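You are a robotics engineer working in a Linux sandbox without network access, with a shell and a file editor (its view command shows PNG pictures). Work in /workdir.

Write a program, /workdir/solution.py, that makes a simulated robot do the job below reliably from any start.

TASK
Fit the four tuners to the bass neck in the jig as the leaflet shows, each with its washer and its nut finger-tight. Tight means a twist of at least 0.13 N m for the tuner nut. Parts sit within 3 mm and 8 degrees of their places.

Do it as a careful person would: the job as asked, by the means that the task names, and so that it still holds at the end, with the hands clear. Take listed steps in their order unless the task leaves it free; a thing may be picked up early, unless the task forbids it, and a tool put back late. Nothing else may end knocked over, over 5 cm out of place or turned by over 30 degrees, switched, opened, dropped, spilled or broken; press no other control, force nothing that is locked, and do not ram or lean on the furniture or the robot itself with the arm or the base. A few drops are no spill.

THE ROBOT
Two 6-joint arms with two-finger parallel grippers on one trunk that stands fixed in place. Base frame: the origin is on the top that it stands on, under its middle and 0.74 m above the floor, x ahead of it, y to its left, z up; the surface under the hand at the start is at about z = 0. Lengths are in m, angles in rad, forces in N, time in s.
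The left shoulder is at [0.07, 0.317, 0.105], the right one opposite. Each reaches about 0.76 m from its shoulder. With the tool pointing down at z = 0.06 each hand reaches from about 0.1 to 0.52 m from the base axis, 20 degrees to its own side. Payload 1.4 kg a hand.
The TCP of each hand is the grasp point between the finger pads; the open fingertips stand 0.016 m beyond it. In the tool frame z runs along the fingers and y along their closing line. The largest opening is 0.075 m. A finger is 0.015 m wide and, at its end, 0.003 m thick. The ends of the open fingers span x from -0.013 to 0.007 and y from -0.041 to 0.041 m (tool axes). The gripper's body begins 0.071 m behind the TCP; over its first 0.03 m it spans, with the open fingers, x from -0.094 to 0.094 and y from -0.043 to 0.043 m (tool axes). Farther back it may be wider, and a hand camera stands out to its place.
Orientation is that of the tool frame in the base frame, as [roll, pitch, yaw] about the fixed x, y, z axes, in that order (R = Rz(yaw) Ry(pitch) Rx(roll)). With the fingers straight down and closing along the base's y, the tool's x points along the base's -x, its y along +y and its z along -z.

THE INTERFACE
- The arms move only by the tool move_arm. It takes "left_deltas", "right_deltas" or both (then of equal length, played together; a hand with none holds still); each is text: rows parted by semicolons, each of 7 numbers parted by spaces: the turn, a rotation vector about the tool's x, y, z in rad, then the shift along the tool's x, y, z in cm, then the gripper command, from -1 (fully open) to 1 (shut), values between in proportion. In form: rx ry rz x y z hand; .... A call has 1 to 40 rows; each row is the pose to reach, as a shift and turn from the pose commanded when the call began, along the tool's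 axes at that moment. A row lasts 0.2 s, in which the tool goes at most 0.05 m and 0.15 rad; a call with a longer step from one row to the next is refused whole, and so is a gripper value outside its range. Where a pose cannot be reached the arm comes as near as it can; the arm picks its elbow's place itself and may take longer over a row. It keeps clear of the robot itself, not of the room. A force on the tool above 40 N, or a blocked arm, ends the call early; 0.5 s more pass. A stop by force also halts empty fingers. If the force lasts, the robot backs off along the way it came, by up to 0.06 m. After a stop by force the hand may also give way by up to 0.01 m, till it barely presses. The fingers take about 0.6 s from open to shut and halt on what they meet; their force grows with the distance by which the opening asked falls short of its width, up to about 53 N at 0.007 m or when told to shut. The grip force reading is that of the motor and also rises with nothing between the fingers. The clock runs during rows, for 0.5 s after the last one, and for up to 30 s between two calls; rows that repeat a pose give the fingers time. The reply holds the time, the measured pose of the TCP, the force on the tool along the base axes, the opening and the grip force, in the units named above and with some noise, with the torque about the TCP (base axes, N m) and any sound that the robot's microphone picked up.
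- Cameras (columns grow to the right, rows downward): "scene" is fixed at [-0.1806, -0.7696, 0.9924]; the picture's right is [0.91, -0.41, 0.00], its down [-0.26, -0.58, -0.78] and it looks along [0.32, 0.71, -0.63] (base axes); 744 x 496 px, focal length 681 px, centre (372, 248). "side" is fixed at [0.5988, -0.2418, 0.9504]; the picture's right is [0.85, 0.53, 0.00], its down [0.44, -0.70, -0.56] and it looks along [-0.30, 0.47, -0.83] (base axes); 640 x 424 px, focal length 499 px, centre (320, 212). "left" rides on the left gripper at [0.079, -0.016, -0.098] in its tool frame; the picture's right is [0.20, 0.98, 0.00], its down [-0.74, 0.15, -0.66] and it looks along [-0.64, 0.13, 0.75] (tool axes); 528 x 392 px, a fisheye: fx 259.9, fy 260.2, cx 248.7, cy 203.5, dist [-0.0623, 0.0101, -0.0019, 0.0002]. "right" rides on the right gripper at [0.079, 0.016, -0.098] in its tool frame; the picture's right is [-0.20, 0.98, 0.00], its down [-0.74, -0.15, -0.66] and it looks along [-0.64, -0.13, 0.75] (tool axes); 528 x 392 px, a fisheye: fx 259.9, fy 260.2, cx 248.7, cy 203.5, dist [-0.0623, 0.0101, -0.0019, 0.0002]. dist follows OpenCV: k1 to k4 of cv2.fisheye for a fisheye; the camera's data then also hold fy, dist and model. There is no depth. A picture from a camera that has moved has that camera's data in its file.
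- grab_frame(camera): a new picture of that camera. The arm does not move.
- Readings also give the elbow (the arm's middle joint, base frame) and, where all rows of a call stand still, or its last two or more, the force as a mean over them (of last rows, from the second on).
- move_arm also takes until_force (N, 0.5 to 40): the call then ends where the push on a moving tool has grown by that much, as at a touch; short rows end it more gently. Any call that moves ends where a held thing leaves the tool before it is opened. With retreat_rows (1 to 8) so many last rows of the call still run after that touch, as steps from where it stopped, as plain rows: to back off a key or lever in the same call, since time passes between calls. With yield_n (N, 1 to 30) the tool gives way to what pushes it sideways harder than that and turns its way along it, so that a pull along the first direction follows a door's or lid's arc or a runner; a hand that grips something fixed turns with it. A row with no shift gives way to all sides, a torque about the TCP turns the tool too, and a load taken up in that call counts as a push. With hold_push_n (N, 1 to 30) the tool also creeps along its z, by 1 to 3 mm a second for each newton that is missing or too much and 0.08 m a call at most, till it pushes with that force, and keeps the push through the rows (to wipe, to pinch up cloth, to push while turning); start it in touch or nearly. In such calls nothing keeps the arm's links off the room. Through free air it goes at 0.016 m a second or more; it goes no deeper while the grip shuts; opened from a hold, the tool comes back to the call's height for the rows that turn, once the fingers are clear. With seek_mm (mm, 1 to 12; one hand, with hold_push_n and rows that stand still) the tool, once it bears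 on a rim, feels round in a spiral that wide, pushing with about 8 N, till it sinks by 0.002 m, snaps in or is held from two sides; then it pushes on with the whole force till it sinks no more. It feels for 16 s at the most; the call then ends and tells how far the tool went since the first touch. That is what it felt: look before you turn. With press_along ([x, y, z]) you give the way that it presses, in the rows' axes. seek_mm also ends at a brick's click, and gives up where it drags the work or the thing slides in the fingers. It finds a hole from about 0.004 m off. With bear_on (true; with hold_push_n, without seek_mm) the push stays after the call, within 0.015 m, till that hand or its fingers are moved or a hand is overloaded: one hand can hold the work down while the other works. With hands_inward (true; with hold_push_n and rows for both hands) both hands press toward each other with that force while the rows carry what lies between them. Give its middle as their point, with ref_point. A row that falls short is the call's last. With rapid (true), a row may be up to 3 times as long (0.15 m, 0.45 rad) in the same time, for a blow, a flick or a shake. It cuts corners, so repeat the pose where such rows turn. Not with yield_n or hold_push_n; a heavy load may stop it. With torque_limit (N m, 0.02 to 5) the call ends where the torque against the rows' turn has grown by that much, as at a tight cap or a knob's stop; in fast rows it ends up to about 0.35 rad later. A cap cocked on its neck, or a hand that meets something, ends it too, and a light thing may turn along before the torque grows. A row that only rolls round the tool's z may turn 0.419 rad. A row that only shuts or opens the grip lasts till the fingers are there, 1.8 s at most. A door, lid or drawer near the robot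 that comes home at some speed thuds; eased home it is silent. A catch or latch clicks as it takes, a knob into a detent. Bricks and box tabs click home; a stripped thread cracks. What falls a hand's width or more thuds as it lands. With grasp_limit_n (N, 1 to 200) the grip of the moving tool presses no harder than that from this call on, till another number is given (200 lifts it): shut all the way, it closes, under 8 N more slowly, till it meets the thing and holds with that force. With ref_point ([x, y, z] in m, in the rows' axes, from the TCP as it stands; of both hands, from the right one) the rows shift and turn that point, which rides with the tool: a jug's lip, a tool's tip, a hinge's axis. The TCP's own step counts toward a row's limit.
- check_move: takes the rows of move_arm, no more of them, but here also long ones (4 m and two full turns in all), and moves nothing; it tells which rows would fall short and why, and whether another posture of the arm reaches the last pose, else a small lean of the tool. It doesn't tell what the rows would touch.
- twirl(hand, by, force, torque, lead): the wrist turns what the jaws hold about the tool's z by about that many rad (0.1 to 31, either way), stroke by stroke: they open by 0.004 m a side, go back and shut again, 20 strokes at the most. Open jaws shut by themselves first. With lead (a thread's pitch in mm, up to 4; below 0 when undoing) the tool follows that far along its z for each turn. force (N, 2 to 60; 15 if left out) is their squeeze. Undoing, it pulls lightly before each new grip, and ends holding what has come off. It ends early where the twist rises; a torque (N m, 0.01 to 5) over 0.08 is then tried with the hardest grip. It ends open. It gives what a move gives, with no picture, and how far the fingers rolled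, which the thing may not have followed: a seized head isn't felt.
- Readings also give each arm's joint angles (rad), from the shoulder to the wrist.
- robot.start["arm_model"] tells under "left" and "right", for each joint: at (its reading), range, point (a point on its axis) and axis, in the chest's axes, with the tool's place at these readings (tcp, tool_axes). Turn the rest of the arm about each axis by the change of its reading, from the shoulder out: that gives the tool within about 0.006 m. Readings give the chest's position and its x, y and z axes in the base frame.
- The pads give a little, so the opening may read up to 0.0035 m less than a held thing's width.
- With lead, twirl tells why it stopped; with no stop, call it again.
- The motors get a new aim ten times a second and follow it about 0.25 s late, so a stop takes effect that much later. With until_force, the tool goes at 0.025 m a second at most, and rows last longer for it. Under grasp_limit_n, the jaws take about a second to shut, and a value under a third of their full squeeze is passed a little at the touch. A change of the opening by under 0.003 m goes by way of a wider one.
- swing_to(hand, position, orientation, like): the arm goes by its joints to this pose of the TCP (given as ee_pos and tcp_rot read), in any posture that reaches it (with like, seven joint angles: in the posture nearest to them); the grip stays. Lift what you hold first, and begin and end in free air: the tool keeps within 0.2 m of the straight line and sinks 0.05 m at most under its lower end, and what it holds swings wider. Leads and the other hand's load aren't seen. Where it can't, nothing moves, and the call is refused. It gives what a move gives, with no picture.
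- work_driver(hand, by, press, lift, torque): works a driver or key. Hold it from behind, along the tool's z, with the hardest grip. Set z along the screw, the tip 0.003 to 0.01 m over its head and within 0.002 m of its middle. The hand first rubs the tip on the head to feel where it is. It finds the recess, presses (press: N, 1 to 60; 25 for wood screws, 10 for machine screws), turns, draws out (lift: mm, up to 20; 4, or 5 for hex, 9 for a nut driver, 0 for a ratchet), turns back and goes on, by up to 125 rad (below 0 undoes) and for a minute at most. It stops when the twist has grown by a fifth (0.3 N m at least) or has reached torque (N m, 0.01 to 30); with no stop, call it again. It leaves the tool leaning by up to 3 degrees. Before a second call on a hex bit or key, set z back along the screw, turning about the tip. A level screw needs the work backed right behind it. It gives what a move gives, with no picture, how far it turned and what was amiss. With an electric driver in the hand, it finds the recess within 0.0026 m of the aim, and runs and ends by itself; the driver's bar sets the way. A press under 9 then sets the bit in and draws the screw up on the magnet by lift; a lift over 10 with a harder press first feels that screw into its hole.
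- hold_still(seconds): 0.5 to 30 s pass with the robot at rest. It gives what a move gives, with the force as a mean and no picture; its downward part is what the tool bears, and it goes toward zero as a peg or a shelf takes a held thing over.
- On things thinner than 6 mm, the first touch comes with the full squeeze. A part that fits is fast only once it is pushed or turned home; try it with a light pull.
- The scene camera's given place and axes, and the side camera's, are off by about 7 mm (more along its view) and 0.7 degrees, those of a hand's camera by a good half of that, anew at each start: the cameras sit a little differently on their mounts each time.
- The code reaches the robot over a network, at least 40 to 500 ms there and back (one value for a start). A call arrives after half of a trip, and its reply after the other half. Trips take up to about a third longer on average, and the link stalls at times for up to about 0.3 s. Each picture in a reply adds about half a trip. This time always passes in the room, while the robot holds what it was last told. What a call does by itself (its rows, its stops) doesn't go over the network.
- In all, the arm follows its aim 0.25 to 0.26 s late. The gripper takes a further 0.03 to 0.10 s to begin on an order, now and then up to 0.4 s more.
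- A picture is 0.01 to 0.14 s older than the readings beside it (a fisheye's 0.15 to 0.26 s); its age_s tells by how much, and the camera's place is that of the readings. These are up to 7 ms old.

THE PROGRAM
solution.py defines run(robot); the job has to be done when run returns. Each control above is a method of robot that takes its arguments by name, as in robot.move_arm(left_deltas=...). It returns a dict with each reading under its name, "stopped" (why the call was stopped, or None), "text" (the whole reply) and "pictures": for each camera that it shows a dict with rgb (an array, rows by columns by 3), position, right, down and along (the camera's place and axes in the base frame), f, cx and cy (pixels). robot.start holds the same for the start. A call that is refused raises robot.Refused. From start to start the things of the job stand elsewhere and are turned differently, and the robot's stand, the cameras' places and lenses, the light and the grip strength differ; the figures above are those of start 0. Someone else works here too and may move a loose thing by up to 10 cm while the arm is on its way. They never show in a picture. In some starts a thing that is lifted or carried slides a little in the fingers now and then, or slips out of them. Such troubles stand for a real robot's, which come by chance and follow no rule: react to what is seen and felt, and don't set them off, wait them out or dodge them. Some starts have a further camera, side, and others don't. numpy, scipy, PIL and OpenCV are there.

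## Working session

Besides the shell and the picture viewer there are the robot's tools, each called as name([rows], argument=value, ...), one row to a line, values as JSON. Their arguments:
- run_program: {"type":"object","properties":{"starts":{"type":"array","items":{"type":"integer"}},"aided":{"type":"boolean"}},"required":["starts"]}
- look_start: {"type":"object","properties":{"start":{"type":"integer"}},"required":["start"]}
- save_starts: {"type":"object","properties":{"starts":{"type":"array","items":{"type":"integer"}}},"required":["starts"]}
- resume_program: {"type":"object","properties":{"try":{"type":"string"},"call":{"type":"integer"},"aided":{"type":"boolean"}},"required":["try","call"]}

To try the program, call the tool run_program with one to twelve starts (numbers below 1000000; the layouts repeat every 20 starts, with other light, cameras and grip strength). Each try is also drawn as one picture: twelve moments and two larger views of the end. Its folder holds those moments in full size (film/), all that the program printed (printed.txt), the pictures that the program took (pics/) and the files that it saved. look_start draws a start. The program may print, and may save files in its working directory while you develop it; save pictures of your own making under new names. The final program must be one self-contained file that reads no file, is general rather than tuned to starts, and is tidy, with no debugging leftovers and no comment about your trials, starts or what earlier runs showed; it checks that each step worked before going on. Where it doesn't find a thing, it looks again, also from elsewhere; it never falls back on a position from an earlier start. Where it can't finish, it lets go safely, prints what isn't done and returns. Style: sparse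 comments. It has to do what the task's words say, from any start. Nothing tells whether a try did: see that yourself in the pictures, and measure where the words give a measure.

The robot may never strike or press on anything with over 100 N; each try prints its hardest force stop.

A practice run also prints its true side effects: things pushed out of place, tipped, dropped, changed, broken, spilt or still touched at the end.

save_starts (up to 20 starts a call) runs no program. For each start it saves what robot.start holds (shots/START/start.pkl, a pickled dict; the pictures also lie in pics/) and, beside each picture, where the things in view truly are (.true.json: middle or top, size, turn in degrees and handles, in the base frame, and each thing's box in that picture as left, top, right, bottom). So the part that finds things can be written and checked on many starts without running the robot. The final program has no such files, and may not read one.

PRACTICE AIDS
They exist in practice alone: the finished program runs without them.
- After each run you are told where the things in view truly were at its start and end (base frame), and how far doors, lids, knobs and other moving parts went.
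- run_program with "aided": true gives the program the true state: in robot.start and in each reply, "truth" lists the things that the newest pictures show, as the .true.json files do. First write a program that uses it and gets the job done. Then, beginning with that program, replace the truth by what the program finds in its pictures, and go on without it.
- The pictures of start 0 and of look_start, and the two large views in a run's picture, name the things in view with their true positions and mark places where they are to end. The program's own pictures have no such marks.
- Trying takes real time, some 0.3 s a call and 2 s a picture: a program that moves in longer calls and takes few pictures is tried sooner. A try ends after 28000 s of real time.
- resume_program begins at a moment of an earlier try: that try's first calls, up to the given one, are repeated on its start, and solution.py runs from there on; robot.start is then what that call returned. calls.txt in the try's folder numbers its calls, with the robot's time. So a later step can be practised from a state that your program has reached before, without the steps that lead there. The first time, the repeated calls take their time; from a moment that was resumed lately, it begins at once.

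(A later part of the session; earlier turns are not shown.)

View /workdir/v/a.png

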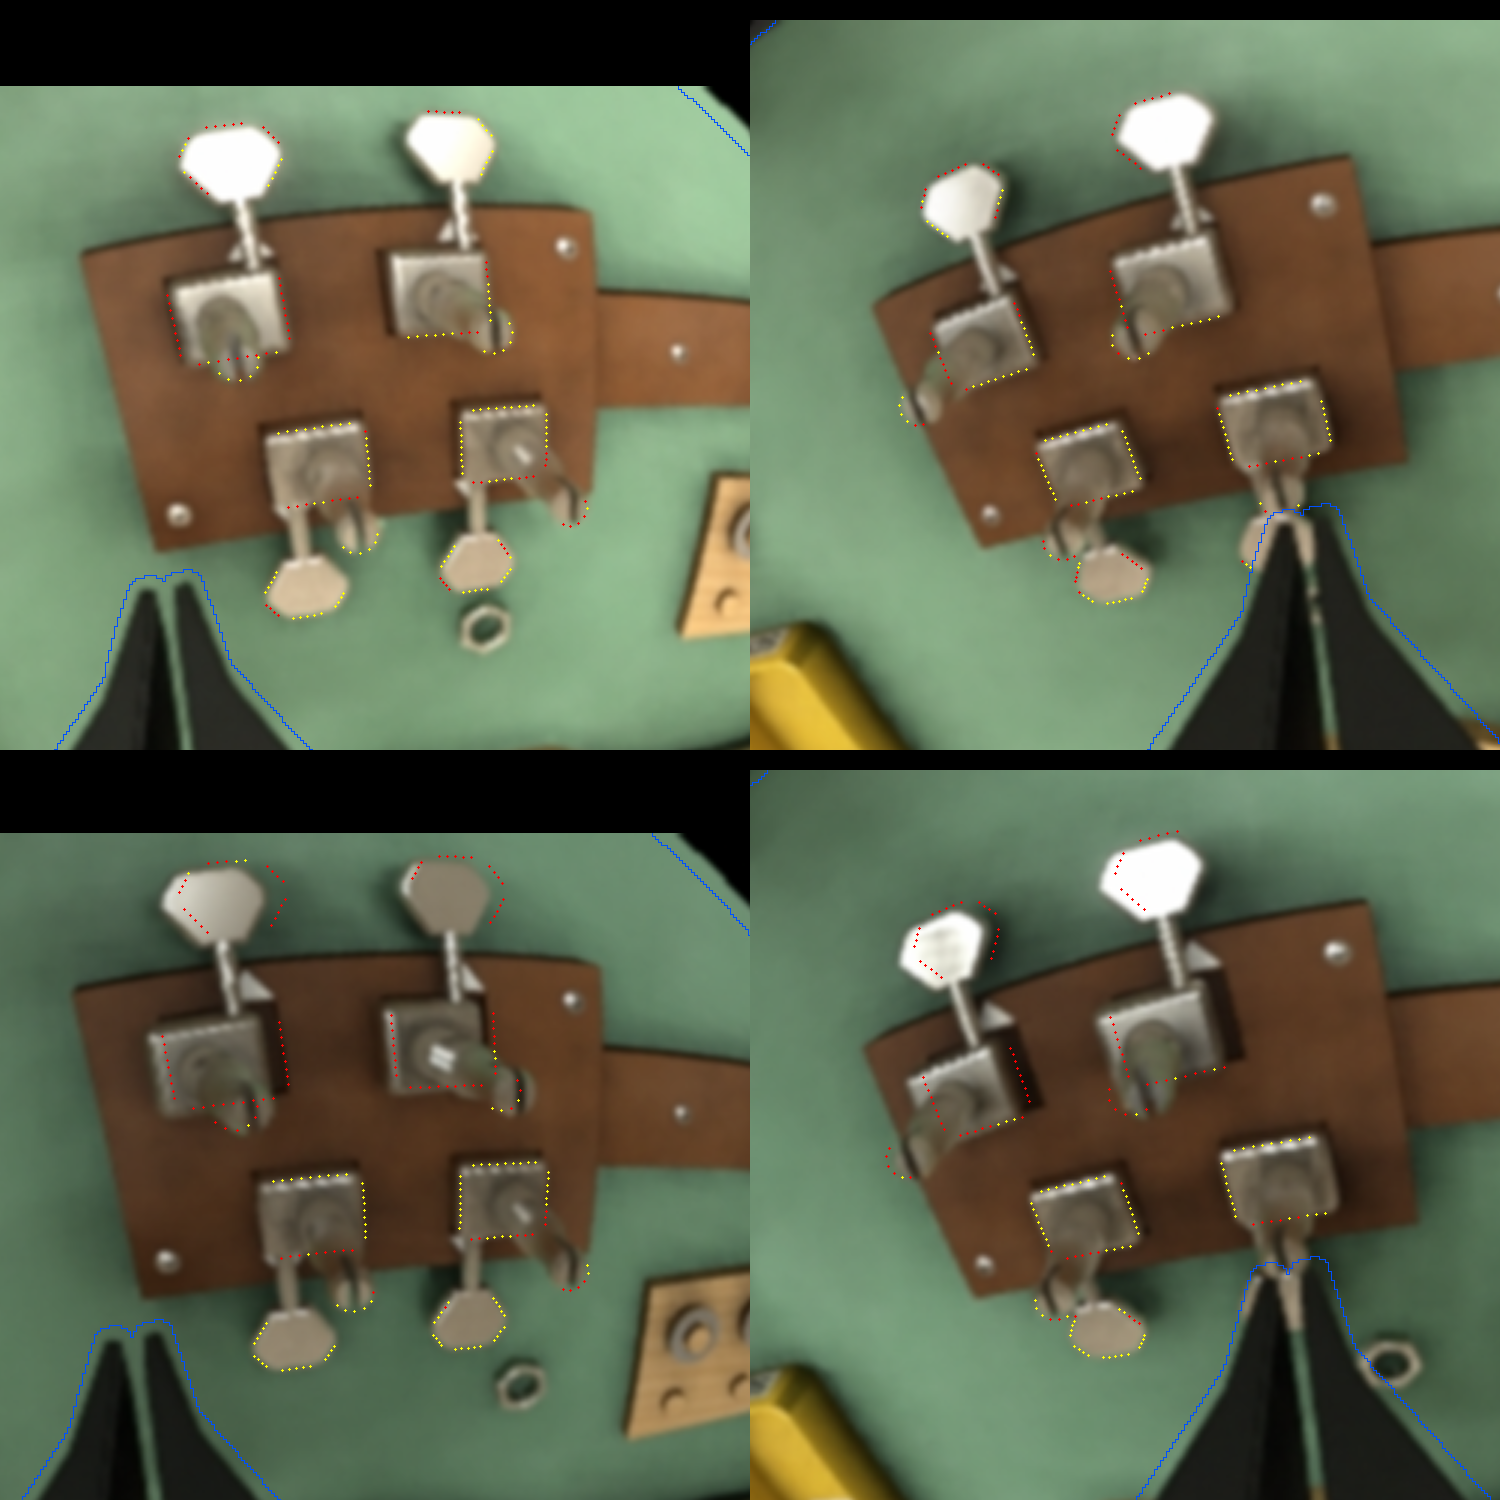

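View /workdir/v/b.png

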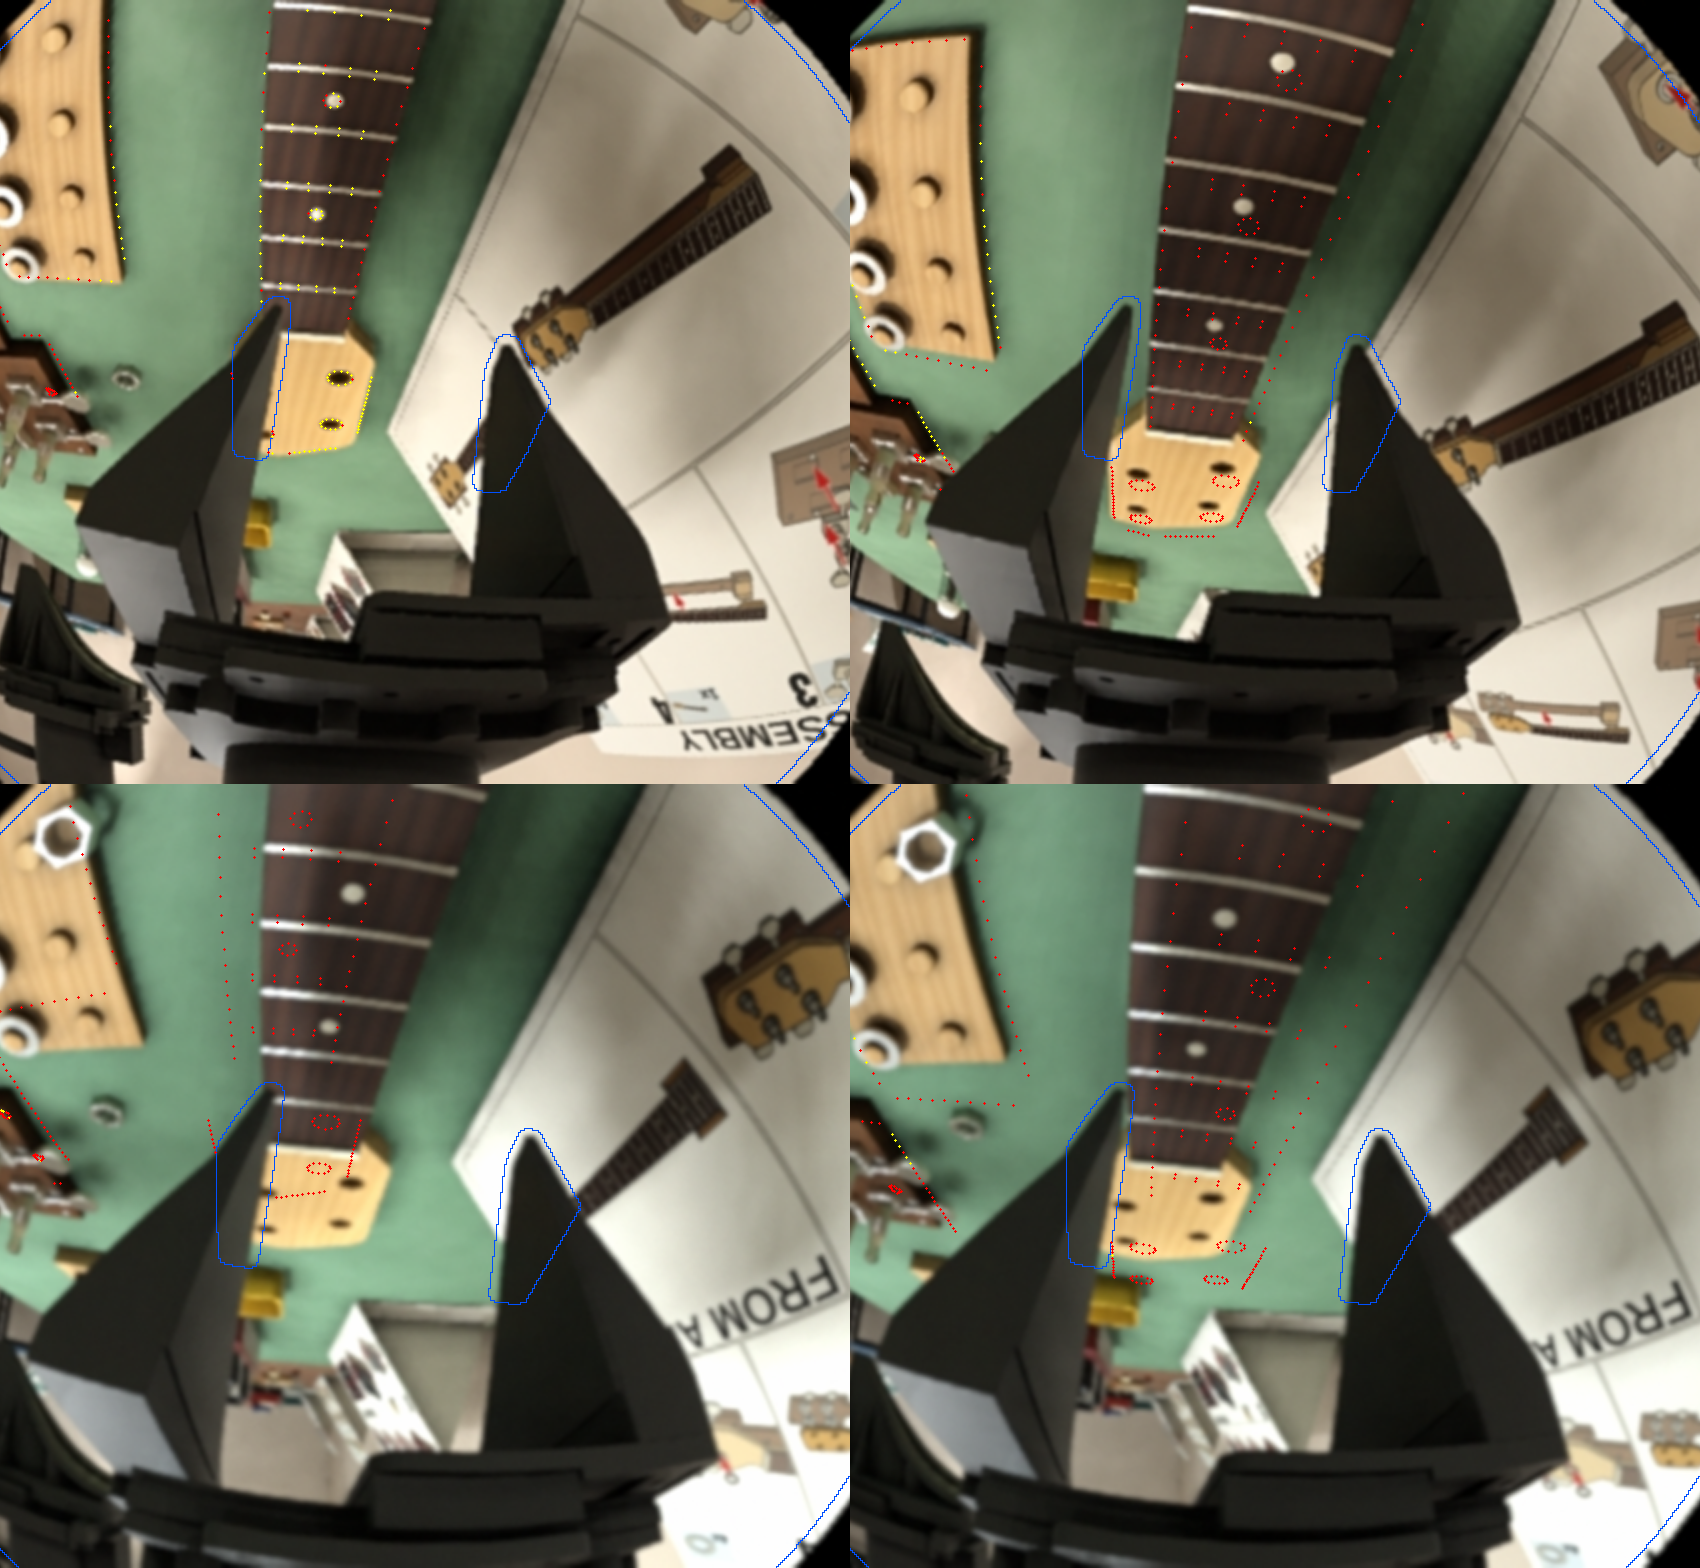

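```bash
cd /workdir; wc -l src/*
```

```text
  162 src/a_geo.py
  273 src/b_view.py
  143 src/b_wparts.py
  106 src/c_estimate.py
  160 src/d_arm.py
  211 src/e_bench.py
  271 src/f_hands.py
  393 src/g_job.py
 1719 total
```

```bash
cd /workdir; cat src/a_geo.py src/d_arm.py
```

```text
"""Fits the four tuners to the bass neck in the jig, each with its washer and nut."""
import copy

import cv2
import numpy as np
from scipy.spatial.transform import Rotation

MM = 1e-3
DEG = np.pi / 180
UP = np.array([0, 0, 1.])


def log(*words): pass  # log
def mark(job, what): pass  # log
def mm(twist): return twist * np.repeat([1000, 57.3], 3)  # log


class Trouble(Exception):
    """A step that did not work out."""


# ---------------------------------------------------------------- geometry

def frame(p=(0, 0, 0), turn=(0, 0, 0)):
    T = np.eye(4)
    T[:3, :3] = cv2.Rodrigues(np.array(turn, float))[0]
    T[:3, 3] = p
    return T


def flat(x, y, z=0., yaw=0.):
    return frame((x, y, z), (0, 0, yaw))


def raised(T, dz):
    return flat(0, 0, dz) @ T


def inv(T):
    return np.linalg.inv(T)


def at(T, points):
    return np.asarray(points, float) @ T[:3, :3].T + T[:3, 3]


def nudged(T, twist):
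    """T shifted, and turned about its own origin, along the base axes."""
    N = frame(turn=twist[3:]) @ T
    N[:3, 3] = T[:3, 3] + twist[:3]
    return N


def gap(A, B):
    """The twist that nudges B onto A."""
    R = A[:3, :3] @ B[:3, :3].T
    return np.r_[A[:3, 3] - B[:3, 3], Rotation.from_matrix(R).as_rotvec()]


def yaw_of(T):
    return np.arctan2(T[1, 0], T[0, 0])


def tilt_of(T):
    return np.arccos(min(1., abs(T[2, 2])))


def wrap(a, period=2 * np.pi):
    return (a + period / 2) % period - period / 2


def norm(v):
    return np.linalg.norm(v, axis=-1)


def apart(A, B):
    return norm(A[:2, 3] - B[:2, 3])


def ring(r, n, z=0., phase=0.):
    a = phase + np.arange(n) * 2 * np.pi / n
    return np.c_[r * np.cos(a), r * np.sin(a), np.full(n, z)]


def box(x0, x1, y0, y1):
    return np.array([(x0, y0), (x1, y0), (x1, y1), (x0, y1)])


def prism(corners, z0, z1):
    return np.array([(x, y, z) for z in (z0, z1) for x, y in corners])


FLIP = np.diag([-1., 1, -1, 1])


def down(p, heading=0., pitch=0.):
    """Tool pose with the fingers down; the hand camera looks along the heading."""
    return flat(*p, heading) @ frame(turn=(0, -pitch, 0)) @ FLIP


# ---------------------------------------------------------------- arm model

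UPPER, FORE, WRIST = .264, np.array([.245, 0, .06]), .074
TCP = np.array([.044, 0, .1663])
LOW = np.array([-2.583, -1.536, .45, -1.536, .035, -2.059])
HIGH = np.array([3.019, 2.059, 3.054, 1.536, 3.107, 2.059])


def root(side):
    return np.array([.06, -.3 * side, .105])


def forward(side, q, stretch=(0, 0)):
    a, b = q[1], q[1] + q[2] - np.pi / 2
    T = flat(*root(side), side * q[0]) @ flat(.02, 0)
    T = T @ frame((UPPER + stretch[0]) * np.array([np.sin(a), 0, np.cos(a)]), (0, b, 0))
    T = T @ frame(FORE + [stretch[1], 0, 0], (0, q[3] - np.pi / 2, 0))
    T = T @ frame((0, 0, -WRIST), (side * (np.pi / 2 - q[4]), 0, 0))
    return T @ flat(0, 0, 0, -side * q[5]) @ FLIP @ frame(TCP)


def backward(side, T):
    w = at(T, -TCP) - root(side)
    yaw = np.arctan2(w[1], w[0])
    M = flat(0, 0, 0, -yaw) @ T @ FLIP
    pitch, lean, roll = np.arctan2(M[0, 2], M[2, 2]), -np.arcsin(M[1, 2]), np.arctan2(M[1, 0], M[1, 1])
    r, z = norm(w[:2]) - .02 + WRIST * np.sin(pitch), w[2] + WRIST * np.cos(pitch)
    fore = norm(FORE)
    bend = np.arccos(np.clip((r * r + z * z - UPPER ** 2 - fore ** 2) / (2 * UPPER * fore), -1, 1))
    q1 = np.arctan2(r, z) - np.arctan2(fore * np.sin(bend), UPPER + fore * np.cos(bend))
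    q2 = bend + np.arctan2(FORE[2], FORE[0])
    return np.array([side * yaw, q1, q2, pitch + np.pi - q1 - q2, np.pi / 2 - side * lean, -side * roll])


def room(q):
    """How far the joints are from their nearest stop."""
    return min((q - LOW).min(), (HIGH - q).min())


# What the readings leave out: camera mount, arm base, joint zeros, sag, backlash, link lengths, drift.
MOUNT, BASE, ZERO, SAG, LASH, STRETCH, DRIFT = (slice(a, b) for a, b in zip(
    (0, 6, 12, 18, 21, 22, 24), (6, 12, 18, 21, 22, 24, 30)))
SPREAD = np.r_[4, 2.5, 4, 5, 5, 5, 4, 4, 3, 14, 14, 10, 5, 8, 5, 50, 50, 60, 10, 12, 12, .6, 2.5, 2.5,
               1, .8, .8, .8, .8, .8] * MM


def true_tool(side, q, strain, error):
    a, b = q[1], q[1] + q[2] - np.pi / 2
    c = b + q[3] - np.pi / 2
    elbow, fore = UPPER * np.sin(a), FORE[0] * np.cos(b) + FORE[2] * np.sin(b)
    wrist = -WRIST * np.sin(c)
    hand = -TCP[2] * np.sin(c) - TCP[0] * np.cos(c) * np.cos(q[5])
    lash = np.array([3.4 * MM + error[LASH][0], 0, 0, 0, .8 * MM, .8 * MM])
    q = q + error[ZERO] + error[DRIFT] - lash * np.tanh(strain / .004) - .04 * strain
    q[1:4] += (.03 + error[SAG]) * [elbow + (fore + wrist) * 2 / 3, fore + wrist, wrist + hand]
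    foot = frame(root(side))
    return nudged(foot, error[BASE]) @ inv(foot) @ forward(side, q, error[STRETCH])


def camera_mount(side):
    turn = (-.5152, -.6324, 1.6896) if side > 0 else (-.5998, -.4875, 1.3036)
    return frame((.0786, .0163 * side, -.0978), turn)
# ---------------------------------------------------------------- moving an arm

FRICTION = np.array([5, 10, 8, 6, 5, 6.5]) * MM
STIFFNESS = np.array([80, 80, 80, 30, 30, 30.])
DROOP = np.array([0, 2, 1.5, 0, 0, 0]) * MM
SHAKE = np.array([5, 10, -10, 9, 3, 8]) * MM
OPEN, SPARE, TIP = .075, .012, np.array([0, 0, .016])


class Stopped(Trouble):
    """The robot ended a move early."""


def paced(side, way, pace):
    """Rows of joint aims along the waypoints, easing in and out."""
    dense = np.vstack([np.linspace(a, b, 8, endpoint=False) for a, b in zip(way, way[1:])] + [way[-1]])
    poses = [forward(side, q) for q in dense]
    steps = np.array([gap(B, A) for A, B in zip(poses, poses[1:])])
    clock = np.r_[0, np.cumsum(np.maximum(norm(steps[:, :3]) / .04, norm(steps[:, 3:]) / .13) + 1e-9)] / pace
    n = int(clock[-1]) + 3
    speed = np.minimum(np.minimum(np.arange(1, n + 1), np.arange(n, 0, -1)), 2.5)
    times = np.cumsum(speed) / speed.sum() * clock[-1]
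    return list(np.array([np.interp(times, clock, joint) for joint in dense.T]).T)


class Arm:
    def __init__(self, job, name):
        self.job, self.name = job, name
        self.side = 1 if name == 'right' else -1
        self.slots = slice(0, 30) if name == 'right' else slice(30, 60)
        self.q = None
        self.note(job.robot.start)
        self.aim, self.opening, self.home = self.q.copy(), OPEN, self.reading[:3, 3] - root(self.side)
        self.offsets = []
        self.carry(None)

    def carry(self, part, hold=None):
        self.part, self.hold, self.droop = part, hold, DROOP

    def note(self, reply):
        self.reading = frame(reply[self.name + '_ee_pos'],
                             Rotation.from_euler('xyz', reply[self.name + '_tcp_rot']).as_rotvec())
        q, self.q = self.q, backward(self.side, self.reading)
        if q is not None:
            self.job.estimate.moved(self, np.maximum(abs(self.q - q) - .002, 0))
        self.width = reply[self.name + '_width']
        self.force = np.array(reply.get(self.name + '_mean force', reply[self.name + '_force']))
        self.twist = reply[self.name + '_torque'][2]

    def frames(self, error):
        tool = true_tool(self.side, self.q, self.aim - self.q, error)
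        return tool, tool @ frame(error[:3], error[3:6]) @ camera_mount(self.side)

    @property
    def tool(self):
        return self.frames(self.job.estimate.x[self.slots])[0]

    @property
    def foot(self):
        return root(self.side) + self.job.estimate.x[self.slots][BASE][:3]

    def reach(self, points):
        return norm((points - self.foot)[..., :2])

    def joints(self, T):
        """The joint readings at which the tool truly stands at T."""
        aim = T
        for _ in range(3):
            true = true_tool(self.side, backward(self.side, aim), np.zeros(6), self.job.estimate.x[self.slots])
            aim = nudged(aim, gap(T, true))
        return backward(self.side, aim)

    def leaned(self, T, margin=.05):
        """T, leaned outward as far as the wrist needs."""
        out = T[:3, 3] - self.foot
        axis = np.array([out[1], -out[0], 0]) / norm(out[:2])
        for lean in np.arange(0, 1, .04):
            leaning = nudged(T, np.r_[0, 0, 0, axis * lean])
            if room(self.joints(leaning)) > margin:
                return leaning
        raise Trouble('a place is out of reach')

    def outward(self, p):
        return np.arctan2(*(p - self.foot)[1::-1])

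    def aim_for(self, q, push=0):
        """The aim at which the joints rest at q while the tool bears its load and pushes with this force."""
        T, force = forward(self.side, q), push + UP * (self.part.kind.weight if self.part else 0)
        rates = np.array([forward(self.side, q + step)[:3, 3] - T[:3, 3] for step in np.eye(6) * 1e-6]) * 1e6
        return q - self.droop + rates @ force / STIFFNESS

    def play(self, path, **options):
        for first in range(0, len(path), 40):
            rows, base = path[first:first + 40], inv(forward(self.side, self.aim))
            steps = [gap(base @ forward(self.side, q), np.eye(4)) for q in rows]
            text = ';'.join(' '.join(f'{x:.5f}' for x in (*s[3:], *100 * s[:3], 1 - 2 * self.opening / OPEN))
                            for s in steps)
            reply = self.job.call('move_arm', **{self.name + '_deltas': text}, **options)
            self.aim = rows[-1]
            if reply['stopped'] or 'out of reach' in reply['text']:
                self.aim = self.q.copy()
                log(reply['text'].split('\n')[-1], reply['stopped'], self.force)
                raise Stopped(f"the {self.name} arm stopped: {reply['stopped'] or 'out of reach'}")
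        return reply

    def grip(self, opening):
        self.opening = opening
        self.play([self.aim])

    def follow(self, *legs, pace=1., push=0, **options):
        """Goes through the poses of each leg; the aims lead the joints by their friction."""
        q, path = self.q, [self.aim]
        for poses in legs:
            way = [q] + [self.joints(T) for T in poses]
            if abs(way[-1] - q).max() > .002 or np.any(push):
                aims = [self.aim_for(b, push) + FRICTION * np.tanh((b - a) / .004) for a, b in zip(way, way[1:])]
                path += paced(self.side, path[-1:] + aims, pace)
            q = way[-1]
        self.play(path[1:] + path[-1:], **options)

    def straight(self, T, start=None):
        start = self.tool if start is None else start
        twist = gap(T, start)
        n = int(max(norm(twist[:3]) / .015, norm(twist[3:]) / .05)) + 1
        return [nudged(start, twist * (i + 1) / n) for i in range(n)]

    def line(self, T, pace=.4, push=0):
        self.follow(self.straight(T), pace=pace, push=push)

    def miss(self, T, point=TIP):
        return at(self.tool, point) - at(T, point)

    def shake(self, aim, size=1., rows=12):
        """A fading tremble about an aim, which frees the joints from their friction."""
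        tremble = [aim + SHAKE * size * s * (-1) ** i for i, s in enumerate(np.linspace(2, .3, rows))]
        self.play(paced(self.side, [self.aim, aim], .4)[1:-1] + tremble + [aim] * 2)

    def settle(self, T, within=.001, point=TIP, tries=3):
        for _ in range(tries):
            goal = self.joints(T)
            self.shake(self.aim_for(goal))
            self.droop = self.droop + .4 * np.clip(self.q - goal, -.01, .01)
            log(' settle', self.miss(T, point) / MM, self.droop / MM)
            if norm(self.miss(T, point) * [1, 1, .6]) < within:
                break

    def take(self, picture):
        view = View(picture)
        seen = view.T @ inv(camera_mount(self.side))
        self.offsets.append(self.reading[:3, 3] - seen[:3, 3])
        self.q = backward(self.side, frame(np.median(self.offsets, 0)) @ seen)
        view.T = self.frames(self.job.estimate.x[self.slots])[1]
        return view

    @property
    def holds(self):
        return self.part is not None and self.width > .45 * self.part.kind.width

    def solids(self):
        return [at(self.tool, solid) for solid in hand_solids(self.width)]
```

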